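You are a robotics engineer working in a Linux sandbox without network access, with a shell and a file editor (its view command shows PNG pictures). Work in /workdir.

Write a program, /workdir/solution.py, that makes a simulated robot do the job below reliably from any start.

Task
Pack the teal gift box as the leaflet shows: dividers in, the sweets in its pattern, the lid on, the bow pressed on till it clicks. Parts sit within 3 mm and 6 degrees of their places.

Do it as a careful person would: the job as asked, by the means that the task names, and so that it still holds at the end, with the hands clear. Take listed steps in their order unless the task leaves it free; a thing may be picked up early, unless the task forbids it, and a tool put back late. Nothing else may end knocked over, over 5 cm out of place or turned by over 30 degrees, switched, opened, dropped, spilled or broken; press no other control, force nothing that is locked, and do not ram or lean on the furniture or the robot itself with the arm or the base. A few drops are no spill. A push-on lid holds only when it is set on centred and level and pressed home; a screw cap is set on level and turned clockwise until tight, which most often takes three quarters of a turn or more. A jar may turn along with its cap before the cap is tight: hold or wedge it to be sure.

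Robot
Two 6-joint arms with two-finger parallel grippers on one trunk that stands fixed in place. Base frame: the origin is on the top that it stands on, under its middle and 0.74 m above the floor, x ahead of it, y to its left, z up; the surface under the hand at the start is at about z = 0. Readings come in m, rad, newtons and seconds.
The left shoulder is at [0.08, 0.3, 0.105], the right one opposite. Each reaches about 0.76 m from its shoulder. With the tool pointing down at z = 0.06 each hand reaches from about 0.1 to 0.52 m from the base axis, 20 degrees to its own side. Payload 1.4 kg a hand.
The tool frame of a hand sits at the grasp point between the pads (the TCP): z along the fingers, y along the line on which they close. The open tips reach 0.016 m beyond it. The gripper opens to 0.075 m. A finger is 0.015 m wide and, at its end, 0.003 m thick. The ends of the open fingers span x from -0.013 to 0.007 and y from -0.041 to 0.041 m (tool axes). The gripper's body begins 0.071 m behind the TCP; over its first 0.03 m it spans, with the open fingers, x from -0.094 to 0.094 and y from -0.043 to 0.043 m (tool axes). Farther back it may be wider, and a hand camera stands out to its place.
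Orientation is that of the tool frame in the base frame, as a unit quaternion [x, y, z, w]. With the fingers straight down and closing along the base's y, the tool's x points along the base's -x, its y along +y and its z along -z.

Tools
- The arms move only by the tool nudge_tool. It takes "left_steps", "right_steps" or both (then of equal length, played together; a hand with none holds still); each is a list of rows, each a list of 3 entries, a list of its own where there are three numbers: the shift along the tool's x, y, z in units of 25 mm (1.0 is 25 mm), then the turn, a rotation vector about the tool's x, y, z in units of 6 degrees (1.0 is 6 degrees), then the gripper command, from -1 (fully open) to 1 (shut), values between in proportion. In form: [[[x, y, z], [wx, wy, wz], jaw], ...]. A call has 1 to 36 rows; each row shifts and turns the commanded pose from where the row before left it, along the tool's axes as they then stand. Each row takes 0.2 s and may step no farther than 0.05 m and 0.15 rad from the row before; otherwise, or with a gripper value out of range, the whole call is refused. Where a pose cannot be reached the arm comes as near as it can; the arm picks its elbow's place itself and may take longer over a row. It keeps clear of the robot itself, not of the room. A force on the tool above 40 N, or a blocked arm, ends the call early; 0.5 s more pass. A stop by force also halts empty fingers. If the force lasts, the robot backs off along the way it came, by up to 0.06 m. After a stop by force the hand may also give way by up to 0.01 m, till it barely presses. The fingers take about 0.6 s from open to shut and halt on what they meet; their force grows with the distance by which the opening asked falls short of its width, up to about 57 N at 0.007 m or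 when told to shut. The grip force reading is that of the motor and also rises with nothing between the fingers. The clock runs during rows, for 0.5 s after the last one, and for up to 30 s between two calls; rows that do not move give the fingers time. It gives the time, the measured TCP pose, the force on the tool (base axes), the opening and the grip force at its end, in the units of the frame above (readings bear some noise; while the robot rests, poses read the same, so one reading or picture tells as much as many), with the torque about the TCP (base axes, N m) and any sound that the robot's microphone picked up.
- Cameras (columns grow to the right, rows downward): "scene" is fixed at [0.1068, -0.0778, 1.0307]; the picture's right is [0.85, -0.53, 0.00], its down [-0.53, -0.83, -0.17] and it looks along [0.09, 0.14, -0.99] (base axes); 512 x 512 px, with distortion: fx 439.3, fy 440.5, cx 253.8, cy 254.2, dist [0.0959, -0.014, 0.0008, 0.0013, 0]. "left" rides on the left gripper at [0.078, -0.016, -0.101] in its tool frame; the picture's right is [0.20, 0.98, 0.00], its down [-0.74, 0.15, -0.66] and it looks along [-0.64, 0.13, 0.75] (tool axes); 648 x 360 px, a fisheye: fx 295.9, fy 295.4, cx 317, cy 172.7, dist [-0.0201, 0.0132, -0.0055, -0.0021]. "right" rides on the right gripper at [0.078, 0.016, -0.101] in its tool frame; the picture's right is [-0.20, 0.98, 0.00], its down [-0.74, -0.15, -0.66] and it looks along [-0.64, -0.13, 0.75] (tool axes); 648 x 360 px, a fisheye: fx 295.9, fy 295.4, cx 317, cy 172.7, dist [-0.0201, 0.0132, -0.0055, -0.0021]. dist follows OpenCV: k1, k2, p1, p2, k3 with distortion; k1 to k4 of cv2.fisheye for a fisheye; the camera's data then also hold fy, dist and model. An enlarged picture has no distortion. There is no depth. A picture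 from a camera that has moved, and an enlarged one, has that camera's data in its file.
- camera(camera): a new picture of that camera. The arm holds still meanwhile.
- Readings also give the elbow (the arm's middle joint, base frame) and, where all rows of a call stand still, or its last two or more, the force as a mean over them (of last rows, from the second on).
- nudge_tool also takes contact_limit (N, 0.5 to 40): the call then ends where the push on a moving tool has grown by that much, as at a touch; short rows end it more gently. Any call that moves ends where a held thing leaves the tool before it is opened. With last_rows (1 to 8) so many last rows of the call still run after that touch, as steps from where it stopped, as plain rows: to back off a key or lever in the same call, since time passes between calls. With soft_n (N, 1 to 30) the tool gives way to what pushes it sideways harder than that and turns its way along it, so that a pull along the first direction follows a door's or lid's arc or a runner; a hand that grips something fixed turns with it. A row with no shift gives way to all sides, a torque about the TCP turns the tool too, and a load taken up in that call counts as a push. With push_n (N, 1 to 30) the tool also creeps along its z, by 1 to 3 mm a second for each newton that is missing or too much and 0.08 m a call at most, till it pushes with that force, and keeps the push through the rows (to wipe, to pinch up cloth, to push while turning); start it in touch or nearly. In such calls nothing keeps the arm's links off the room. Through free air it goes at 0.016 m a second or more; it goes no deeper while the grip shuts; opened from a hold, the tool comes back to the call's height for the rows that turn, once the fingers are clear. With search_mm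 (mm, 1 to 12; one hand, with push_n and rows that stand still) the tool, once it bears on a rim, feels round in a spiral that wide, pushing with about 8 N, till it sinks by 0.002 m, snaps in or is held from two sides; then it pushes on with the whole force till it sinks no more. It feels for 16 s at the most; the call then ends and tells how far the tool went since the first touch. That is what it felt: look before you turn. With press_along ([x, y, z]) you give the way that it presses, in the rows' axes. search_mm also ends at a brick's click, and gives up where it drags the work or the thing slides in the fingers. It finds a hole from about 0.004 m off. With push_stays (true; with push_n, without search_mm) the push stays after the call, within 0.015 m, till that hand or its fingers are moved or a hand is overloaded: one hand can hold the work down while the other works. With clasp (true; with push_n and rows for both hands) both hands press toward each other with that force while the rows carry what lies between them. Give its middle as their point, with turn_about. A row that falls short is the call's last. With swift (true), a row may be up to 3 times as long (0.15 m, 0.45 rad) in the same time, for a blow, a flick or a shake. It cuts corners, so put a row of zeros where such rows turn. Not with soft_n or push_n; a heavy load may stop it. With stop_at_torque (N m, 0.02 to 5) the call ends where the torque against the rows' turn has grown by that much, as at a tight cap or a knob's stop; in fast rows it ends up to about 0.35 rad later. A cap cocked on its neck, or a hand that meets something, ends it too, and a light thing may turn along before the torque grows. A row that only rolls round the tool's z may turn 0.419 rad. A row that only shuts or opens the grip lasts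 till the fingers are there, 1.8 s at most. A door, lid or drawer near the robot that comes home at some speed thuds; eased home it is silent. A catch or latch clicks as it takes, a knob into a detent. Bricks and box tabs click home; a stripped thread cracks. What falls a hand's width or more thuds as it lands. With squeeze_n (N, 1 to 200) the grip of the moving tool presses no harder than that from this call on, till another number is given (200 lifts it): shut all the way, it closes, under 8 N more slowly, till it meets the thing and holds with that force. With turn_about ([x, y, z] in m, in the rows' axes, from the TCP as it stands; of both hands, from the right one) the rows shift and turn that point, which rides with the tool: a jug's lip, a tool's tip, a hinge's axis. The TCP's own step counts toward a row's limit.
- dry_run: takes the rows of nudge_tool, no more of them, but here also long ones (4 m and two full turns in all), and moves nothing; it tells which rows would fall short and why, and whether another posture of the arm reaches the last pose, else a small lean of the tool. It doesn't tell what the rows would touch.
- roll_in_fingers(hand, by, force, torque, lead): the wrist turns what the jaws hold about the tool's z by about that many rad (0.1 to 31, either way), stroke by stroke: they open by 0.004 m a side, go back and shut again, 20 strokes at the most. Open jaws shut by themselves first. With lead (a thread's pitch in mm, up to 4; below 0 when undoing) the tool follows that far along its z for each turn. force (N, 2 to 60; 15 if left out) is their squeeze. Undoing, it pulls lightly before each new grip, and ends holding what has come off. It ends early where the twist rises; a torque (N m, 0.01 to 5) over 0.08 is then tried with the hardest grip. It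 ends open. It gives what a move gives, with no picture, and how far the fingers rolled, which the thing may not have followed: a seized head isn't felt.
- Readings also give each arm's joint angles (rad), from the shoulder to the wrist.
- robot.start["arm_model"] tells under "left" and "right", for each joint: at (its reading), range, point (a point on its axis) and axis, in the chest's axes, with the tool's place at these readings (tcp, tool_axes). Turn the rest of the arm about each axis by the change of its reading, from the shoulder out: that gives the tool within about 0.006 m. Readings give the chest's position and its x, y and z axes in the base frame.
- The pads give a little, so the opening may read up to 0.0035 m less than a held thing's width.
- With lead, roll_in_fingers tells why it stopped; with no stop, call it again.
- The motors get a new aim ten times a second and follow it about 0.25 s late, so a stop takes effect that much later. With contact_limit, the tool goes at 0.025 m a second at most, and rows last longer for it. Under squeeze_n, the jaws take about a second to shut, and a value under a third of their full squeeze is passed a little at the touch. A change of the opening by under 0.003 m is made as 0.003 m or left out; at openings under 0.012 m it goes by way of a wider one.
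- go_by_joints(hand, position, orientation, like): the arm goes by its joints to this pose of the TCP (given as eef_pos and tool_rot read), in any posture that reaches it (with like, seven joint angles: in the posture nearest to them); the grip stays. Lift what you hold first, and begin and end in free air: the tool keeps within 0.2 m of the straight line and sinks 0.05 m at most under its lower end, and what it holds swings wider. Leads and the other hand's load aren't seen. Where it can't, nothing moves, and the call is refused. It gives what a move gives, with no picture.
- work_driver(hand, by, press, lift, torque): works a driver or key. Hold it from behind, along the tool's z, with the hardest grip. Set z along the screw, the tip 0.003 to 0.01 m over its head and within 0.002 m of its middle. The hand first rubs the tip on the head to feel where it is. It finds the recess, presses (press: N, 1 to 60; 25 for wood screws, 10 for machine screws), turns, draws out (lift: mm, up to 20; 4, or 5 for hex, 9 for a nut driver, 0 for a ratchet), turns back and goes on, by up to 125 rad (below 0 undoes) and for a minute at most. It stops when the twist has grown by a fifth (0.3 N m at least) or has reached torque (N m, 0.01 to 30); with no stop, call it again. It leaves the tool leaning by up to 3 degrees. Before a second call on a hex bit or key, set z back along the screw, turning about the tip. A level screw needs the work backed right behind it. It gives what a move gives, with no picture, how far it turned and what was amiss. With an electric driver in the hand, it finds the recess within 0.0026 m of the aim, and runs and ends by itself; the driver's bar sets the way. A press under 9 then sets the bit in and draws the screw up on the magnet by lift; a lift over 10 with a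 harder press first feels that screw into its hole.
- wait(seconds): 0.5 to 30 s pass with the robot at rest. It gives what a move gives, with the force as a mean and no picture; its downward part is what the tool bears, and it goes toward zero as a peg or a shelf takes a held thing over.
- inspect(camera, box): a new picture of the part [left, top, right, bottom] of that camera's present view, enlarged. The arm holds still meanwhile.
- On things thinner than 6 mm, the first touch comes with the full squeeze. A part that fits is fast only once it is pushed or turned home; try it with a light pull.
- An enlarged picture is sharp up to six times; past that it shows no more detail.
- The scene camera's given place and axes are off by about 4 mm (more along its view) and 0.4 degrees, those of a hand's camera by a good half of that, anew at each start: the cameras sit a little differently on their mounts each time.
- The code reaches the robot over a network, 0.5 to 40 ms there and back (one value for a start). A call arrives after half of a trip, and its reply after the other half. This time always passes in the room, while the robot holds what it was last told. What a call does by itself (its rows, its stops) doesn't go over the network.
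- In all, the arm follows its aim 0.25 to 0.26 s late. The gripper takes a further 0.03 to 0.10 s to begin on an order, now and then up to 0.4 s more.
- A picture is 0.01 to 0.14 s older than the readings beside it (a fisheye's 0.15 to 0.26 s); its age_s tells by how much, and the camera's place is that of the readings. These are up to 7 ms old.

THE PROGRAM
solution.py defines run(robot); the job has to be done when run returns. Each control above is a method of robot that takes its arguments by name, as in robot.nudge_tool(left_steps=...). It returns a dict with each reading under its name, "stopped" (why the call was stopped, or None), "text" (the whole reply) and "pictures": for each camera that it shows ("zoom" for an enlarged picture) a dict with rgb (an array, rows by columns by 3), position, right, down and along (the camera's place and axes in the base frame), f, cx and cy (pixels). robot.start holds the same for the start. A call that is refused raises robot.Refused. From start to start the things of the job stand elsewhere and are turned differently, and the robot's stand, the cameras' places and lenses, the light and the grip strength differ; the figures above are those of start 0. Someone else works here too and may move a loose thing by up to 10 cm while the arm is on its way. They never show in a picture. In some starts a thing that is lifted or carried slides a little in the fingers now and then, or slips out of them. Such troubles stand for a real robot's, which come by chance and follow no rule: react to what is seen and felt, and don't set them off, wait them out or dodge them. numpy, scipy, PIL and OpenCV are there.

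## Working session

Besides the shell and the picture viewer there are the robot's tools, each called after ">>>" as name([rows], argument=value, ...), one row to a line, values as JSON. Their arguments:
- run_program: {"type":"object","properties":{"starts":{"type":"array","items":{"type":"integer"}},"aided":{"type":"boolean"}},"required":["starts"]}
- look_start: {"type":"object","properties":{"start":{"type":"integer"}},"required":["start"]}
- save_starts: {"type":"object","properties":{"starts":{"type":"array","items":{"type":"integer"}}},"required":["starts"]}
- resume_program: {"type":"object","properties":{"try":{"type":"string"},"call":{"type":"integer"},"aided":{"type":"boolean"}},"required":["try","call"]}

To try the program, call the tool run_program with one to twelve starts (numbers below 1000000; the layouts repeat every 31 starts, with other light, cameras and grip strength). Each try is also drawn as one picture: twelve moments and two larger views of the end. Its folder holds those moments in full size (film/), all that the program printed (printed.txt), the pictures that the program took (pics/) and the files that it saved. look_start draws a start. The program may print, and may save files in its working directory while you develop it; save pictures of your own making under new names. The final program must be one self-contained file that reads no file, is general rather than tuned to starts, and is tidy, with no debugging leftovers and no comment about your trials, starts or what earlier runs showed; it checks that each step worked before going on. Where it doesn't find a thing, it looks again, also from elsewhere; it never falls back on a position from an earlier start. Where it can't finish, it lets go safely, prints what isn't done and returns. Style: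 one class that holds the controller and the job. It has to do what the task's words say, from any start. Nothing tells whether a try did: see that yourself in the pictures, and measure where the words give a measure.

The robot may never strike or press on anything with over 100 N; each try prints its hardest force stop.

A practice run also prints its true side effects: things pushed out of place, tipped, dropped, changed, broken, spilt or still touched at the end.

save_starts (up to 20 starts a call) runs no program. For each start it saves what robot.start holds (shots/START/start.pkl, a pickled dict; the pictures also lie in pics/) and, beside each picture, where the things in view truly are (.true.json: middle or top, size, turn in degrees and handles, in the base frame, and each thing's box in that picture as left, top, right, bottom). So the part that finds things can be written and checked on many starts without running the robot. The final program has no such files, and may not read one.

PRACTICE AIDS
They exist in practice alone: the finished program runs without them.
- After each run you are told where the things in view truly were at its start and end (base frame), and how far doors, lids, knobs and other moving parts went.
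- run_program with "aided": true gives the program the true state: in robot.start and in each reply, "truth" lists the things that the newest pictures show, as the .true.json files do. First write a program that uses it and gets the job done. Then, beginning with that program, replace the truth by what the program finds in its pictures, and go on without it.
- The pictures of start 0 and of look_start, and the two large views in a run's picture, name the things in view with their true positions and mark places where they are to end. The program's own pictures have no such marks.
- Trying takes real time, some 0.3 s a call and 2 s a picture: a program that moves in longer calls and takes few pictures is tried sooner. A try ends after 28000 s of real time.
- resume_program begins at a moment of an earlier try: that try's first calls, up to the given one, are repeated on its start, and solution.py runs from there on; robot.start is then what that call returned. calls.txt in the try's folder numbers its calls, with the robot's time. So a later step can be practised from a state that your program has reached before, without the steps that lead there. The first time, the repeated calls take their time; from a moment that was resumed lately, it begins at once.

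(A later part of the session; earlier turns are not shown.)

```bash
cd /workdir && wc -l src/*.py && cat src/f_robot.py
```

```text
  229 src/a_geom.py
  204 src/b_fit.py
   60 src/c_kin.py
   78 src/d_parts.py
  175 src/e_find.py
  377 src/f_robot.py
  445 src/g_job.py
 1568 total


# ---------------------------------------------------------------- the controller and the job

HANDS = ("left", "right")
FULL_OPENING = 0.075
DEAD_BAND = np.array([6.5, 10.3, 7.5, 7.5, 6.3, 6.3]) * 1e-3
DITHER = np.array([9, 12, -11, 7.5, 5, 9]) * 1e-3
ASIDE = {"left": [(95, 0.13), (135, 0.26), (95, 0.13)], "right": [(95, 0.12), (105, 0.125), (60, 0.13)]}
SLOTS = {"left": slice(0, 30), "right": slice(30, 60), "scene": slice(60, 66),
         "box": slice(66, 72), "part": slice(72, 78)}
ARM_ERRORS = np.array([[0.03, 0.02, 0.02, 0.03, 0.03, 0.035],
                       [0.0, 0.03, 0.03, 0.15, 0.15, 0.15],
                       [0.001, 0.001, 0.0015, 0.006, 0.006, 0.0],
                       [0.0012, 0.0012, 0.0012, 0.007, 0.007, 0.005],
                       [0.002, 0.002, 0.002, 0.005, 0.005, 0.005]])
OFFSET, SAG, BASE, LOCAL, MOUNT = range(5)


class Unfinished(Exception):
    """The job cannot be finished."""


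class GiftBoxPacker:
    """Moves the arms, keeps track of where things truly are, and packs the box.

    The arms are not where they read. One Kalman filter therefore estimates each arm's errors
    (joint offsets, sag, its base, a rest that holds near the last look only, its camera's mount)
    together with the scene camera, the box and the part that is being worked on.
    """

    def __init__(self, robot):
        self.robot, self.reading = robot, robot.start
        chest = pose(self.reading["chest position"], np.array(self.reading["chest axes"]).T)
        self.arms = {}
        for hand in HANDS:
            self.arms[hand] = arm = SimpleNamespace(
                chain=make_chain(self.reading["arm_model"][hand], chest), jaw=-1.0, aside=False,
                mount=inv(self.read_pose(hand)) @ given_pose(self.reading["pictures"][hand]))
            self.rebase(hand)
            arm.looked_from = arm.aim
        self.start_filter()
        self.kind, self.holder, self.origin, self.clicked = STEPS[0], None, None, False
        self.views, self.looks, self.packed, self.failures = [], 0, [], []

    # ------------------------------------------------------------ where things are

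    def start_filter(self):
        self.state, self.anchors = np.zeros(78), {}
        self.covariance = np.diag(np.r_[np.tile(ARM_ERRORS.ravel(), 2), np.zeros(18)] ** 2)
        self.assume("scene", given_pose(self.robot.start["pictures"]["scene"]), spread((4, 4, 8), 0.4))
        self.assume("box", np.eye(4), spread(1, 1))
        self.assume("part", np.eye(4), spread(1, 1))

    def read_pose(self, hand):
        turn = Rotation.from_quat(self.reading[hand + "_tool_rot"]).as_matrix()
        return pose(self.reading[hand + "_eef_pos"], turn)

    def read_angles(self, hand):
        coarse = np.array(self.reading[hand + "_joint angles"])[JOINTS]
        fine = solve_angles(self.arms[hand].chain, self.read_pose(hand), coarse)
        return coarse if fine is None else fine

    def opening(self, hand):
        return self.reading[hand + "_opening"]

    def kinship(self, hand, angles):
        """How much of the error that the last look found still holds at these joint angles."""
        return np.exp(-(norm(angles - self.arms[hand].looked_from) / 0.9) ** 2)

    def tool(self, hand, angles=None, state=None):
        """The true pose of the tool at these joint readings (the present ones if left out)."""
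        chain = self.arms[hand].chain
        angles = self.read_angles(hand) if angles is None else angles
        errors = (self.state if state is None else state)[SLOTS[hand]].reshape(5, 6)
        T, points, axes = forward(chain, angles)
        lever = -np.cross(axes, apply(T, (-0.03, 0, -0.08)) - points)[:, 2]
        T = forward(chain, angles + errors[OFFSET] + errors[SAG] * lever)[0]
        foot = pose(chain["points"][0])
        return moved(stepped(foot, errors[BASE]) @ inv(foot) @ T, errors[LOCAL] * self.kinship(hand, angles))

    def mount(self, hand, state=None):
        return stepped(self.arms[hand].mount, (self.state if state is None else state)[SLOTS[hand]][24:])

    def estimate(self, slot, state=None):
        """The pose of the scene camera, the box or the part; a held part's is in its tool's frame."""
        return stepped(self.anchors[slot], (self.state if state is None else state)[SLOTS[slot]])

    def camera(self, name, angles=None, state=None):
        if name == "scene":
            return self.estimate("scene", state)
        return self.tool(name, angles, state) @ self.mount(name, state)

    def assume(self, slot, T, covariance):
        """Starts the estimate of a pose anew."""
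        index = SLOTS[slot]
        self.anchors[slot], self.state[index] = T, 0
        self.covariance[index], self.covariance[:, index] = 0, 0
        self.covariance[index, index] = covariance

    def doubt(self, slot, covariance):
        self.covariance[SLOTS[slot], SLOTS[slot]] += covariance

    def angles_for(self, hand, goal):
        """Joint readings at which the tool is truly at the goal, or None if that is out of reach."""
        chain = self.arms[hand].chain
        angles = solve_angles(chain, goal)
        for _ in range(3):
            if joint_room(chain, angles) < -0.15:
                return None
            aim = forward(chain, angles)[0] @ inv(self.tool(hand, angles)) @ goal
            angles = solve_angles(chain, aim, angles)
        return angles if joint_room(chain, angles) > 0.025 else None

    # ------------------------------------------------------------ looking

    def picture(self, name, box=None):
        reply = self.robot.camera(camera=name) if box is None else self.robot.inspect(camera=name, box=box)
        picture = dict(reply["pictures"][name if box is None else "zoom"])
        picture["cx"], picture["cy"] = picture["cx"] - 0.5, picture["cy"] - 0.5
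        if name in HANDS:
            self.carry_errors_over(name)
        picture["camera"] = self.camera(name)
        return picture

    def enlarged(self, name, point, radius):
        """An enlarged picture of what lies within this radius of a point in the base frame."""
        lens = self.robot.start["pictures"][name]
        size = np.array(lens["rgb"].shape[1::-1])
        local = apply(inv(self.camera(name)), point)
        half = int(np.clip(lens["f"] * radius / norm(local), size[0] / 12, size[1] / 2))
        middle = np.clip(project(lens, local), half, size - half).astype(int)
        return self.picture(name, np.r_[middle - half, middle + half].tolist())

    def carry_errors_over(self, hand):
        """Lets the local part of an arm's error fade with the way gone since its last look."""
        angles = self.read_angles(hand)
        if np.array_equal(angles, self.arms[hand].looked_from):
            return
        kept = self.kinship(hand, angles)
        index = slice(SLOTS[hand].start + 18, SLOTS[hand].start + 24)
        self.state[index] *= kept
        self.covariance[index] *= kept
        self.covariance[:, index] *= kept
        self.covariance[index, index] += (1 - kept ** 2) * np.diag(ARM_ERRORS[LOCAL] ** 2) + spread(0.6, 0.15)
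        self.arms[hand].looked_from = angles

    def arm_shapes(self, hand):
        """Rough solids round an arm and its hand, in the base frame."""
        T, joints, _ = forward(self.arms[hand].chain, self.read_angles(hand))
        cube = np.array(list(itertools.product((-0.038, 0.038), repeat=3)))
        return ([solid(np.r_[a + cube, b + cube]) for a, b in zip(joints, joints[1:])]
                + placed(T, finger_shapes(self.opening(hand), 10) + PALM + CAMERA_HOUSING))

    def blockers(self, name):
        """What of the robot hides a camera's view, in that camera's frame."""
        if name == "scene":
            return placed(inv(self.camera(name)), POLE + self.arm_shapes("left") + self.arm_shapes("right"))
        return placed(inv(self.mount(name)), finger_shapes(self.opening(name), 1.5) + PALM)

    def measure(self, seen, pictures, solids, colour, blockers, least, slot=None, slack=None):
        """Fits solids whose pose in the camera is seen(state), and takes a good fit into the filter.

        The thing in the slot may have been displaced within slack; that is believed if it fits clearly better.
        """
        guess = seen(self.state)
        slopes = np.column_stack([step_of(inv(guess) @ seen(self.state + 1e-5 * e))
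                                  for e in np.eye(len(self.state))]) / 1e-5
        prior = slopes @ self.covariance @ slopes.T + spread(0.01, 0.005)
        fit = fit_outline(pictures, solids, colour, guess, 2 * prior, blockers)
        if slack is not None and fit.share < 0.9:
            wider = prior + slopes[:, SLOTS[slot]] @ slack @ slopes[:, SLOTS[slot]].T
            other = fit_outline(pictures, solids, colour, guess, 2 * wider, blockers)
            if other.share > max(fit.share, least) + 0.1:
                self.note("displaced", slot=slot, share=fit.share)  #dev
                self.doubt(slot, slack)
                fit, prior = other, wider
        self.note("fit", fit=vars(fit), guess=guess, prior=prior, colour=colour, pictures=pictures, solids=solids, blockers=blockers)  #dev
        if fit.share < least or fit.count < 15:
            return False
        noise = np.linalg.inv(fit.information + 1e-6 * np.linalg.inv(prior))
        innovation = step_of(inv(guess) @ fit.pose)
        innovation += noise @ np.linalg.solve(2 * prior, innovation)
        weights = np.linalg.inv(prior + noise + spread(0.15, 0.1))
        if innovation @ weights @ innovation > 60:
            self.note("surprise", value=innovation @ weights @ innovation)  #dev
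            return False
        target = stepped(guess, prior @ weights @ innovation)
        for _ in range(2):
            miss = step_of(inv(seen(self.state)) @ target)
            self.state += self.covariance @ slopes.T @ np.linalg.solve(prior, miss)
        self.covariance -= self.covariance @ slopes.T @ weights @ slopes @ self.covariance
        return True

    def in_camera(self, name, slot, angles=None, state=None):
        """The pose of the box or the part in a camera's frame."""
        if slot == "part" and self.holder == name:
            return inv(self.mount(name, state)) @ self.estimate(slot, state)
        return inv(self.camera(name, angles, state)) @ self.estimate(slot, state)

    def sight(self, name, pictures, slot, solids, colour, in_box=(), least=0.45, slack=None):
        """Measures the box or the part in pictures that this camera has just taken.

        Solids that stand in the box, given in its frame, are known to hide what is behind them,
        and to leave no edge where a divider is seen against them.
        """
        angles = self.read_angles(name) if name in HANDS else None
        blockers = self.blockers(name) + placed(self.in_camera(name, "box"), in_box)
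        if slot == "box" and self.holder == name:
            blockers += placed(self.in_camera(name, "part"), self.kind.shape)
        if slot == "part" and self.kind.slender:
            blockers += veils(placed(self.in_camera(name, "box"), self.contents()))
        return self.measure(lambda state: self.in_camera(name, slot, angles, state),
                            pictures, solids, colour, blockers, least, slot, slack)

    def sight_fingers(self, hand, picture):
        """Finds how the camera sits on its hand from the outline of the fingers."""
        return self.measure(lambda state: inv(self.mount(hand, state)), [picture],
                            finger_shapes(self.opening(hand)), "dark",
                            placed(inv(self.mount(hand)), PALM), 0.4)

    # ------------------------------------------------------------ moving

    def rebase(self, hand):
        """Takes the present reading for the commanded pose."""
        arm = self.arms[hand]
        arm.aim = self.read_angles(hand)
        arm.command = forward(arm.chain, arm.aim)[0]

    def play(self, paths, **options):
        """Plays joint paths, given by hand, as rows; tells whether they ran to their end."""
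        rows = {hand: self.rows_for(hand, path) for hand, path in paths.items()}
        count = max(len(steps) for steps in rows.values())
        for hand, steps in rows.items():
            steps += [[[0, 0, 0], [0, 0, 0], self.arms[hand].jaw]] * (count - len(steps))
        for first in range(0, count, 36):
            self.reading = self.robot.nudge_tool(
                **{hand + "_steps": steps[first:first + 36] for hand, steps in rows.items()}, **options)
            self.clicked |= any(sound in self.reading["text"] for sound in ("snap", "click"))
            if self.reading["stopped"] or "out of reach" in self.reading["text"]:
                self.note("stopped", why=self.reading["stopped"], text=[l for l in self.reading["text"].split("\n") if ": [" not in l and len(l) > 30])  #dev
                for hand in paths:
                    self.rebase(hand)
                return False
        return True

    def rows_for(self, hand, path):
        arm, rows = self.arms[hand], []
        for angles in path:
            step = gap(forward(arm.chain, angles)[0], arm.command)
            parts = int(max(norm(step[:3]) / 0.04, norm(step[3:]) / 0.125, np.abs(angles - arm.aim).max() / 0.25)) + 1
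            for between in np.linspace(arm.aim, angles, parts + 1)[1:]:
                T = forward(arm.chain, between)[0]
                step = step_of(inv(arm.command) @ T)
                rows.append([(step[:3] / 0.025).tolist(), (step[3:] / (6 * DEG)).tolist(), arm.jaw])
                arm.command = T
            arm.aim = angles
        return rows

    def sweep(self, hand, start, end, pace):
        """A joint path that swings the tool about the arm's foot and keeps what it holds level."""
        chain = self.arms[hand].chain
        A, B = forward(chain, start)[0], forward(chain, end)[0]
        foot, swing = chain["points"][0], (end[0] - start[0]) * chain["axes"][0, 2]
        turn = swing + (end[5] - start[5]) * chain["axes"][5, 2]
        turn += wrap(yaw_of(B @ inv(A)) - turn)
        tip = rotvec(inv(A) @ pose(turn=-turn * UP) @ B)
        reach = apply(pose(turn=-swing * UP), B[:3, 3] - foot) + foot - A[:3, 3]
        length = norm(reach) + abs(swing) * norm(B[:2, 3] - foot[:2])
        count = int(max(length / pace, (abs(turn) + norm(tip)) / 0.09)) + 2
        path = [start]
        for share in 0.5 - 0.5 * np.cos(np.linspace(0, np.pi, count + 1)[1:]):
            position = apply(pose(foot, share * swing * UP), A[:3, 3] + share * reach - foot)
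            goal = pose(position, (pose(turn=share * turn * UP) @ A @ pose(turn=share * tip))[:3, :3])
            angles = solve_angles(chain, goal, path[-1])
            path.append(angles if joint_room(chain, angles) > 0.02 else start + share * (end - start))
        return path[1:-1] + [end]

    def line(self, hand, start, end, pace):
        """A straight path, commanded ahead by each joint's friction so that it stays straight."""
        chain = self.arms[hand].chain
        A, B = forward(chain, start)[0], forward(chain, end)[0]
        step = gap(B, A)
        path, last = [], start
        for share in np.linspace(0, 1, int(norm(step[:3]) / pace) + 2)[1:]:
            angles = solve_angles(chain, moved(A, share * step), last)
            last = start + share * (end - start) if angles is None else angles
            lead = DEAD_BAND * np.clip(2 * (last - start) / DEAD_BAND, -1, 1)
            path.append(np.clip(last + lead, chain["range"][:, 0] + 0.01, chain["range"][:, 1] - 0.01))
        return path + [path[-1], end]

    def overhead(self, hand, T, height):
        """Joint angles for this pose lifted to a height, drawn toward the arm's foot if need be."""
        inward = unit(np.r_[self.arms[hand].chain["points"][0, :2] - T[:2, 3], 0])
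        for pull in np.arange(0, 0.2, 0.01):
            angles = self.angles_for(hand, moved(T, UP * max(0, height - T[2, 3]) + pull * inward))
            if angles is not None:
                return angles
        return self.arms[hand].aim

    def folded(self, hand, swing, radius):
        """The pose of a tool at this radius from its arm's foot, swung outward by so many degrees."""
        foot = self.arms[hand].chain["points"][0]
        yaw = np.sign(foot[1]) * swing * DEG
        return pointing_down((foot[0] + radius * np.cos(yaw), foot[1] + radius * np.sin(yaw), 0.11), yaw)

    def route(self, hand, goal, aside=False):
        """The joint path to a goal, by way of a clear height unless it is close by.

        An arm swings aside and back folded in, which keeps it within the table's bounds.
        """
        arm, end = self.arms[hand], self.angles_for(hand, goal)
        if end is None:
            return None
        here = self.tool(hand, arm.aim)
        step = gap(goal, here)
        stops = [arm.aim, end]
        if norm(step[:2]) > 0.05 or norm(step[3:]) > 0.3:
            between = [here, self.folded(hand, 20, 0.13), goal] if aside != arm.aside else [here, goal]
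            stops[1:1] = [self.overhead(hand, T, self.kind.travel * MM) for T in between]
        arm.aside = aside
        return [angles for a, b in zip(stops, stops[1:]) if np.abs(a - b).max() > 1e-3
                for angles in self.sweep(hand, a, b, 0.024)] + [end]

    def go(self, hand, goal):
        """Moves to a goal and shakes the joints, ever less, so that they rest free of friction."""
        path = None if goal is None else self.route(hand, goal)
        if path is None:
            return False
        end = path.pop()
        shakes = [end + DITHER * size * (-1) ** k for k, size in enumerate(np.linspace(2.1, 0.7, 7))]
        self.play({hand: path + shakes + [end] * 3})
        self.rebase(hand)
        return norm(gap(goal, self.tool(hand))[:3]) < 0.01

    def glide(self, hand, goal, pace=0.006, **options):
        """Moves in a straight line, as into or out of a tight place."""
        end = self.angles_for(hand, goal)
        return end is not None and self.play({hand: self.line(hand, self.arms[hand].aim, end, pace)}, **options)

    def lower(self, hand, goal, pace):
        """Glides down to a goal, and on a little if friction holds the arm back; gives how high it ends."""
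        if self.glide(hand, goal, pace):
            miss = gap(goal, self.tool(hand))[:3]
            if norm(miss) > 1.3 * MM:
                self.note("creep", miss=miss * 1e3)  #dev
                self.glide(hand, moved(goal, miss * min(1, 4 * MM / norm(miss))), pace)
        return gap(self.tool(hand), goal)[2]

    def set_jaw(self, hand, opening):
        self.arms[hand].jaw = float(np.clip(1 - 2 * opening / FULL_OPENING, -1, 1))

    def grip(self, hand, opening, **options):
        self.set_jaw(hand, opening)
        self.play({hand: [self.arms[hand].aim] * 2}, **options)

    def facing(self, hand, point):
        """The yaw from the arm's foot toward a point."""
        way = point[:2] - self.arms[hand].chain["points"][0, :2]
        return np.arctan2(way[1], way[0])

    def press(self, hand, force):
        """Pushes straight down with this force."""
        down = self.read_pose(hand)[:3, :3].T @ -UP
        self.play({hand: [self.arms[hand].aim] * 10}, push_n=force, press_along=down.tolist())
        self.rebase(hand)

    def park(self, *hands, stance=0):
        """Takes these arms clear of the work: an empty one aside, a laden one back over its source."""
        paths = {}
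        for hand in hands:
            laden = hand == self.holder
            goal = raised(self.tool(hand, self.origin), 0.05) if laden else self.folded(hand, *ASIDE[hand][stance])
            if norm(gap(goal, self.tool(hand))[:3]) > 0.025:
                paths[hand] = self.route(hand, goal, not laden) or [self.arms[hand].aim]
        if paths:
            self.play(paths)
```

```bash
cd /workdir && cat src/g_job.py
```

```text
    # ------------------------------------------------------------ finding things

    def view_pose(self, hand, point, roll=0.0, height=0.09, nearest=0.0):
        """A pose within reach from which the hand's camera sees a point, or None."""
        facing = self.facing(hand, point)
        for back in np.arange(nearest, 0.3, 0.02):
            for lean in (0, 12 * DEG, 24 * DEG):
                yaw = facing + roll * max(0, 1 - back / 0.12)
                spot = point[:2] - back * np.array([np.cos(facing), np.sin(facing)])
                goal = pointing_down(np.r_[spot, height], yaw, lean)
                if self.strain(hand, goal, 0) < np.inf:
                    return goal
        return None

    def add_view(self, name, pictures):
        """Keeps pictures for the finders, masked where the robot is in the way or the view is flat."""
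        for picture in pictures:
            picture["hidden"] = shadow(picture, self.blockers(name))
        if name != "scene" or not self.views or self.views[-1].name != "scene":
            self.views.append(SimpleNamespace(name=name, pictures=[], gone=[]))
        self.views[-1].pictures += pictures
        self.views[-1].finds = {}

    def view_from_above(self, stance):
        """Takes enlarged pictures of the whole table, with the arms swung aside."""
        self.park(*HANDS, stance=stance)
        lens = self.robot.start["pictures"]["scene"]
        table = np.stack(np.meshgrid(np.linspace(0.08, 0.52, 12), np.linspace(-0.52, 0.58, 28), 0), -1)
        pixels = project(lens, apply(inv(self.camera("scene")), table.reshape(-1, 3)))
        size = int(0.36 * lens["rgb"].shape[0])
        corners = itertools.product(np.linspace(0, lens["rgb"].shape[0] - size, 3).astype(int), repeat=2)
        self.add_view("scene", [self.picture("scene", np.r_[corner, np.add(corner, size)].tolist()) for corner in corners
                                if (np.abs(pixels - corner - size / 2).max(1) < 0.42 * size).any()])

    def view_from_hand(self, hand):
        """Takes pictures of the table with a free hand's camera, from several places."""
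        if hand == self.holder:
            return
        self.park(*set(HANDS) - {hand})
        self.set_jaw(hand, FULL_OPENING)
        foot = self.arms[hand].chain["points"][0]
        for radius, facing, yaw in ((0.15, 15, 40), (0.3, 10, 45), (0.3, 0, 0), (0.34, -30, -20),
                                    (0.34, -55, -55), (0.19, -45, -45), (0.17, 0, 0)):
            facing, yaw = np.sign(foot[1]) * DEG * np.array([facing, yaw])
            spot = foot[:2] + radius * np.array([np.cos(facing), np.sin(facing)])
            if self.go(hand, pointing_down(np.r_[spot, 0.135], yaw)):
                self.add_view(hand, [self.picture(hand)])

    def forget_views(self):
        self.views, self.looks = [], 0

    def finds(self, finder, name):
        """What the present views show of this name, less what has been taken since."""
        found = []
        for view in self.views:
            if finder not in view.finds:
                for picture in view.pictures * (view.name == "scene"):
                    picture["camera"] = self.camera("scene")
                view.finds[finder] = finder(view.pictures)
            for T in view.finds[finder][name]:
                if all(norm(gap(T, other)[:2]) > 0.018 for other in found + view.gone):
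                    found.append(T)
        return found

    def search(self, finder, name, count=1, wanted=lambda T: True):
        """Finds things of a name, in ever more thorough looks over the table till there are that many."""
        looks = [(self.view_from_above, 1), (self.view_from_above, 2)] + [(self.view_from_hand, h) for h in HANDS]
        while True:
            found = list(filter(wanted, self.finds(finder, name)))
            self.note("search", name=name, looks=self.looks, found=np.array([T[:2, 3] * 1e3 for T in found]).round().tolist())  #dev
            if len(found) >= count or self.looks == len(looks):
                return found
            look, argument = looks[self.looks]
            look(argument)
            self.looks += 1

    def in_box(self, T):
        return (np.abs(apply(inv(self.estimate("box")), T[:3, 3])[:2]) < (0.1, 0.077)).all()

    def loose_parts(self, count):
        """Where parts of the present kind lie that are not yet packed."""
        def unpacked(T):
            if self.kind.shape is not SWEET:
                return not self.in_box(T)
            return all(norm(gap(self.estimate("box") @ place, T)[:2]) > 0.025
                       for kind, place in self.packed if kind.shape is SWEET)

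        return self.search(self.kind.finder, self.kind.name, count, unpacked)

    def locate_box(self):
        """Finds the box anew, wherever it is, and keeps its ends as they were."""
        self.forget_views()
        found = self.search(find_box, "box")
        if not found:
            raise Unfinished("the box is not to be found")
        yaw = yaw_of(self.estimate("box"))
        T = flat(*found[0][:2, 3], yaw + wrap(yaw_of(found[0]) - yaw, np.pi))
        self.assume("box", T, spread((10, 10, 0.3), (0.05, 0.05, 3)))
        self.sight("scene", [self.enlarged("scene", T[:3, 3], 0.16)], "box", BOX, self.teal(), least=0.4)

    # ------------------------------------------------------------ close looks

    def wide_picture(self, hand):
        return self.picture(hand, [144, 0, 504, 360])

    def contents(self):
        """The solids that stand in the box, in its frame."""
        return [s for kind, place in self.packed for s in placed(place, kind.shape)]

    def lid_is_on(self):
        return any(kind.name == "lid" for kind, _ in self.packed)

    def teal(self):
        """The box's colour, which is paler where it may be seen through the lid."""
        return "veiled teal" if self.kind.name in ("lid", "bow") else "teal"

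    def sight_box(self, hand, wide):
        """Measures the box, which may have been nudged since the last look; by its lid once that is on."""
        self.doubt("box", spread((0.2, 0.2, 0), (0, 0, 0.1)))
        slack = spread((6, 6, 0), (0, 0, 3))
        if self.lid_is_on():
            return self.sight(hand, [wide], "box", placed(flat(0, 0, 0, FLANGE), LID_LINES), "trim", (), 0.45, slack)
        sweets = [s for kind, place in self.packed if kind.shape is SWEET for s in placed(place, SWEET)]
        return self.sight(hand, [self.picture(hand), wide], "box", BOX, self.teal(), sweets, 0.5, slack)

    def part_pose(self):
        return self.estimate("part") if self.holder is None else self.tool(self.holder) @ self.estimate("part")

    def sight_part(self, hand, wide=None, any_yaw=False):
        """Measures the part by each of its marks; the last mark decides whether it was seen."""
        for solids, colour, close in self.kind.marks:
            middle = apply(self.part_pose(), corners_of(solids).mean(0))
            picture = self.enlarged(hand, middle, 0.07) if close else wide or self.wide_picture(hand)
            if any_yaw and self.kind.yaw_step and solids is self.kind.marks[-1][0]:
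                self.find_yaw(hand, picture, solids, colour)
            seen = self.sight(hand, [picture], "part", solids, colour, BOX_WALLS + self.contents(),
                              slack=self.kind.slides_within if self.holder else None)
        if seen and solids is SWEET:
            seen = flavour_at(picture, apply(self.in_camera(hand, "part"), UP * BALL)) == self.kind.name
            self.note("flavour", ok=seen, rgb=np.array(flavour_at.last))  #dev
        return seen

    def find_yaw(self, hand, picture, solids, colour):
        """Tries every yaw of the part, and starts its estimate anew from the best."""
        step, guess = self.kind.yaw_step, self.in_camera(hand, "part")
        doubt = self.covariance[SLOTS["part"], SLOTS["part"]] + spread(1.5, (0.3, 0.3, step / 2))
        doubt[:2, :2] = np.eye(2) * doubt[0, 0] * (1 if len(self.kind.marks) == 1 else 0.2)
        _, best = max((search_outline(picture, solids, colour, guess @ flat(0, 0, yaw * DEG), doubt,
                                      self.blockers(hand), 1000) for yaw in range(0, 180, step)), key=lambda pair: pair[0])
        T = self.camera(hand) @ best
        self.assume("part", flat(*T[:2, 3], yaw_of(T), self.estimate("part")[2, 3]), spread((2, 2, 0.5), (0.1, 0.1, 2)))

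    def calibrate(self):
        """Learns the arms' errors from their fingers and from views of the box; anew if the box moved meanwhile."""
        for attempt in range(4):
            self.start_filter()
            self.locate_box()
            before, sighted = self.in_camera("scene", "box"), 0
            for hand in HANDS[::-1]:
                self.park(*set(HANDS) - {hand})
                for roll, opening in ((0, FULL_OPENING), (-75 * DEG, 0.03), (75 * DEG, 0.055)):
                    self.set_jaw(hand, opening)
                    self.go(hand, self.view_pose(hand, self.estimate("box")[:3, 3], roll))
                    wide = self.wide_picture(hand)
                    self.sight_fingers(hand, wide)
                    sighted += self.sight_box(hand, wide)
            self.locate_box()
            shift = step_of(inv(before) @ self.in_camera("scene", "box"))
            self.note("calibrated", sighted=sighted, shift=np.r_[shift[:3] * 1e3, shift[3:] / DEG])  #dev
            if sighted >= 5 - attempt and norm(shift[:2]) < 4 * MM and abs(shift[5]) < 2 * DEG:
                return

    # ------------------------------------------------------------ planning

    def elbow_room(self, hand, T):
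        """How far the hand at this pose is from the arms' shoulders and the camera's pole."""
        corners = apply(T, HAND_CORNERS * (1, 1 if hand == "left" else -1, 1))
        posts = [(-0.035, 0)] + [arm.chain["points"][0, :2] for arm in self.arms.values()]
        needed = np.interp(corners[:, 2], (0.095, 0.14, 0.19), (0.068, 0.052, 0.03))
        return (norm(corners[:, None, :2] - posts).min(1) - needed).min()

    def strain(self, hand, T, clearance=0.04):
        """How awkward it is to hold the tool at a pose and this far above it; infinite if it cannot be."""
        chain = self.arms[hand].chain
        roll = abs(wrap(yaw_of(T) + np.pi - self.facing(hand, T[:3, 3])))
        space = self.elbow_room(hand, T)
        if roll > 2.3 or space < 0.008 or not 0.08 < norm(T[:2, 3] - chain["points"][0, :2]) < 0.62:
            return np.inf
        low = self.angles_for(hand, T)
        room = min(joint_room(chain, low), joint_room(chain, self.angles_for(hand, raised(T, clearance))))
        if room < 0.06:
            return np.inf
        space = min(space, self.elbow_room(hand, forward(chain, low)[0]))
        return np.inf if space < 0.008 else 6 * max(0, 0.25 - room) + 0.1 * roll + 70 * max(0, 0.03 - space)

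    def easiest(self, hand, T, turns, grasp):
        """Among the turned poses that are alike for a part, the easiest to reach, with its strain."""
        facing = self.facing(hand, T[:3, 3]) + np.pi
        options = sorted((T @ flat(0, 0, 2 * np.pi * k / turns) for k in range(turns)),
                         key=lambda option: abs(wrap(yaw_of(option @ grasp) - facing)))
        best = (np.inf, options[0])
        for option in options[:max(2, turns // 2)]:
            cost = self.strain(hand, option @ grasp) + self.setbacks(hand, option @ grasp)
            best = min(best, (cost, option), key=lambda pair: pair[0])
            if cost < 0.15:
                break
        return best

    def setbacks(self, hand, T):
        """The cost of a tool pose near which tries have failed; the more alike, the higher."""
        steps = [(other == hand, gap(T, tried)) for other, tried in self.failures]
        return sum(1 + same * (1 + 2 * (norm(step[3:]) < 0.1)) for same, step in steps if norm(step[:2]) < 0.02)

    def ways(self, sources, goals):
        """For each source and goal, the easiest way to carry the part from the one to the other."""
        kind = self.kind
        ways = [[SimpleNamespace(cost=np.inf) for _ in goals] for _ in sources]
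        for lean, hand, (x, yaw) in itertools.product(np.radians([0, 10, -10, 19, -19, 27]), HANDS, kind.holds):
            toll = 1.5 * abs(lean) + 0.006 * max(0, x)
            if max(way.cost for row in ways for way in row) < toll or (lean < 0 and x > 50):
                continue
            grasp = pointing_down((x * MM, 0, kind.tips * MM), yaw * DEG, lean) @ pose((0, 0, -FINGER_TIP))
            picks = [self.easiest(hand, T, kind.turns[0], grasp) for T in sources]
            puts = [self.easiest(hand, T, kind.turns[1], grasp) for T in goals]
            for (i, pick), (j, put) in itertools.product(enumerate(picks), enumerate(puts)):
                cost = pick[0] + put[0] + toll + 2 * norm(gap(pick[1], put[1])[3:]) * (kind.name == "lid")
                if cost < ways[i][j].cost:
                    ways[i][j] = SimpleNamespace(cost=cost, hand=hand, grasp=grasp, source=pick[1], goal=put[1], index=j)
        return ways

    def choose(self, sources, places):
        """The way to the first place that can be served, with the parts shared out best; None if none can."""
        ways = self.ways(sources, [self.estimate("box") @ place for place in places])
        costs = np.minimum([[way.cost for way in row] for row in ways], 100)
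        pairs = [(j, i) for i, j in zip(*optimize.linear_sum_assignment(costs)) if costs[i, j] < 100]
        return ways[min(pairs)[1]][min(pairs)[0]] if pairs else None

    # ------------------------------------------------------------ taking and placing

    def settle(self, hand, aim, hover, look, tolerance):
        """Hovers over the pose that aim gives, looking and correcting till the tool is right above it."""
        for attempt in range(6):
            if not (self.go(hand, raised(aim(), hover * MM)) and look()):
                return False
            miss = gap(raised(aim(), hover * MM), self.tool(hand))
            error = norm(miss[:2]) / MM + self.kind.radius * norm(miss[3:]) + 0.2 * abs(miss[2]) / MM
            self.note("settle", miss=np.r_[miss[:3] * 1e3, miss[3:] / DEG], error=error)  #dev
            if error < tolerance * (1 + 0.2 * attempt):
                return True
        return False

    def stand_off(self, hand, T, back, up):
        """Moves to a look at where the tool is to go, from behind and above as far as there is room."""
        for shift in (back, back / 2, 0):
            goal = moved(T, shift * flat(0, 0, yaw_of(T))[:3, 0] + up * UP)
            if self.strain(hand, goal, 0) < (np.inf if shift == 0 else 1.2):
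                return self.go(hand, goal)
        return self.go(hand, raised(T, 0.04))

    def view_part(self, hand, T, roll=0.0):
        """Moves to a look at a part at this pose; a slender one is seen from its side."""
        if self.kind.slender:
            across = wrap(yaw_of(T) + np.pi / 2 - self.facing(hand, T[:3, 3]), np.pi)
            roll = across - np.clip(across, -30 * DEG, 30 * DEG) + roll / 2
        return self.go(hand, self.view_pose(hand, T[:3, 3], roll, T[2, 3] + (self.kind.top + 45) * MM))

    def spot(self, way):
        """Looks from a distance whether the part is where it was found, and how it lies."""
        self.park(*set(HANDS) - {way.hand})
        self.assume("part", way.source, self.kind.found_within)
        self.set_jaw(way.hand, FULL_OPENING)
        there = (self.view_part(way.hand, way.source) if self.kind.slender
                 else self.stand_off(way.hand, way.source @ way.grasp, 0.04, 0.045))
        return there and self.sight_part(way.hand, any_yaw=True)

    def holds(self, hand):
        return self.kind.width[0] < self.opening(hand) / MM < self.kind.width[1]

    def take(self, way):
        """Picks the part up; tells whether it is in the hand."""
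        hand, kind = way.hand, self.kind
        self.park(*set(HANDS) - {hand})
        self.assume("part", way.source, kind.found_within / 2)
        self.set_jaw(hand, (kind.parting + 2 if self.in_box(way.source) else kind.opening) * MM)

        def aim():
            return self.estimate("part") @ way.grasp

        if not self.settle(hand, aim, kind.top - kind.tips + 9, lambda: self.sight_part(hand), 1.8):
            return False
        if self.lower(hand, aim(), 0.006) < 4 * MM:
            self.note("down", miss=gap(aim(), self.tool(hand))[:3] * 1e3, part=self.estimate("part"), F=self.reading[hand + "_force"])  #dev
            self.grip(hand, 0, squeeze_n=kind.squeeze)
            held = inv(self.tool(hand)) @ self.estimate("part")
            turn = pose(turn=(0, rotvec(held @ way.grasp)[1], 0)) @ inv(way.grasp)
            middle = apply(held, (0, 0, kind.tips * MM)) * (1, 0, 1)
            self.assume("part", pose(middle, turn[:3, :3]) @ pose((0, 0, -kind.tips * MM)), kind.held_within)
            self.holder, self.origin = hand, self.arms[hand].aim
            self.note("grip", opening=self.opening(hand) * 1e3, F=self.reading[hand + "_grip_force"], held=self.estimate("part") @ way.grasp)  #dev
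            if self.holds(hand) and self.rise(hand) and self.holds(hand):
                return True
        self.release(hand)
        return False

    def rise(self, hand):
        return self.glide(hand, raised(self.tool(hand, self.arms[hand].aim), 0.03))

    def release(self, hand):
        """Lets go and draws the hand straight up; the part is then looked for where it was left."""
        self.assume("part", self.part_pose(), self.kind.lands_within)
        self.holder = None
        self.grip(hand, self.kind.parting * MM, squeeze_n=200)
        self.rise(hand)

    def put_back(self):
        """Sets what a hand still holds down where it was taken from, and lets go."""
        hand = self.holder
        if hand and self.holds(hand):
            self.go(hand, raised(self.tool(hand, self.origin), 0.03))
            self.glide(hand, self.tool(hand, self.origin))
        if hand:
            self.release(hand)

    def put(self, hand, place):
        """Sets the held part down at a place that is given in the box's frame; tells whether it did.

        A part that meets something on its way down is lifted and aimed anew, a divider a little farther along.
        """
        kind, sighted, stops = self.kind, SimpleNamespace(box=True), 0

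        def aim():
            along = 3.5 * MM * kind.slender * (0, 1, -1, 2, -2)[stops]
            return self.estimate("box") @ place @ pose((along, 0, 0)) @ inv(self.estimate("part"))

        def look():
            wide = self.wide_picture(hand)
            sighted.box = self.sight_box(hand, wide)
            self.doubt("part", kind.held_within / 9)
            return sighted.box and self.holds(hand) and self.sight_part(hand, wide)

        self.doubt("part", kind.held_within)
        for _ in range(5):
            place = inv(self.estimate("box")) @ self.easiest(
                hand, self.estimate("box") @ place, kind.turns[1], inv(self.estimate("part")))[1]
            if (self.stand_off(hand, aim(), 0.02, (kind.entry + 12) * MM) and look()
                    and self.settle(hand, aim, kind.entry, look, 1.0)):
                self.note("held", held=self.estimate("part"), opening=self.opening(hand) * 1e3)  #dev
                if self.seat(hand, aim()):
                    self.release(hand)
                    return True
                self.glide(hand, raised(aim(), kind.entry * MM))
                stops += 1
            else:
                self.failures.append((hand, aim()))
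            if not self.holds(hand):
                return False
            if not sighted.box:
                self.locate_box()
        return False

    def seat(self, hand, goal):
        """Lowers the held part, presses it home if it needs that, and tells whether it went all the way."""
        self.clicked = False
        height = self.lower(hand, raised(goal, -0.5 * MM), 0.004)
        self.note("down", miss=gap(goal, self.tool(hand))[:3] * 1e3, F=self.reading[hand + "_force"])  #dev
        for force in self.kind.presses:
            if height < 7 * MM and not self.clicked:
                self.press(hand, force)
                self.note("pressed", miss=gap(goal, self.tool(hand))[:3] * 1e3, F=self.reading[hand + "_force"][2], clicked=self.clicked)  #dev
        return self.clicked if self.kind.name == "bow" else gap(self.tool(hand), goal)[2] < 4.5 * MM

    def check(self, hand, place):
        """Looks at the part that was just set down: None if it is not seen, else whether it sits well."""
        kind, left_at = self.kind, inv(self.estimate("box")) @ self.estimate("part")
        if kind.shape is SWEET:
            left_at = flat(*left_at[:2, 3], 0, FLOOR)
        self.set_jaw(hand, FULL_OPENING if kind.name == "bow" else 0.06)
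        sits = None
        for attempt, roll in enumerate((0, 50 * DEG, -50 * DEG)):
            if attempt or kind.slender:
                self.view_part(hand, self.estimate("box") @ place, roll)
            else:
                self.go(hand, self.tool(hand))
            wide = self.wide_picture(hand)
            if not self.sight_box(hand, wide):
                self.locate_box()
                continue
            self.assume("part", self.estimate("box") @ left_at, (1 + 3 * attempt) * kind.lands_within)
            if self.sight_part(hand, wide):
                miss = step_of(inv(self.estimate("box") @ place) @ self.estimate("part")) / MM
                tilt = np.arccos(min(1.0, self.estimate("part")[2, 2]))
                self.note("check", miss=miss[:3], tilt=tilt / DEG)  #dev
                if norm(miss[:2]) < kind.leeway[0] and abs(miss[2]) + kind.radius * tilt < kind.leeway[1]:
                    return True
                if sits is False:
                    break
                sits = False
        return sits

    def fetch(self, sources, places):
        """Picks up one of the parts; gives the hand and the index of its place, or None if that fails."""
        way = self.choose(sources, places) if sources else None
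        if way is None:
            return None
        found, index = way.source, way.index
        self.note("plan", kind=self.kind.name, hand=way.hand, cost=way.cost, grasp=way.grasp, source=way.source, index=index)  #dev
        if self.spot(way):
            way = self.choose([self.estimate("part")], [places[index]]) or way
            if self.take(way):
                for view in self.views:
                    view.gone.append(found)
                return way.hand, index
        self.failures.append((way.hand, way.source @ way.grasp))
        return None

    def pack_all(self, kind):
        """Brings a part of this kind to each of its places."""
        self.kind, self.failures = kind, []
        places, astray = list(kind.places), []
        for _ in range(2 * len(places) + 4):
            fetched = self.fetch(astray or self.loose_parts(len(places)), places)
            astray = []
            if fetched and self.put(fetched[0], places[fetched[1]]):
                hand, index = fetched
                sits = self.check(hand, places[index])
                if sits or (sits is None and kind.name == "bow"):
                    self.packed.append((kind, inv(self.estimate("box")) @ self.estimate("part")))
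                    places.pop(index)
                    if not places:
                        return
                    continue
                if sits is False:
                    astray = [self.estimate("part")]
                    continue
            self.note("failed", fetched=fetched)  #dev
            self.put_back()
            self.forget_views()
        raise Unfinished(f"{len(places)} of the {kind.name} parts could not be placed")

    def pack(self):
        self.calibrate()
        for kind in STEPS:
            self.pack_all(kind)
        self.park(*HANDS)
```

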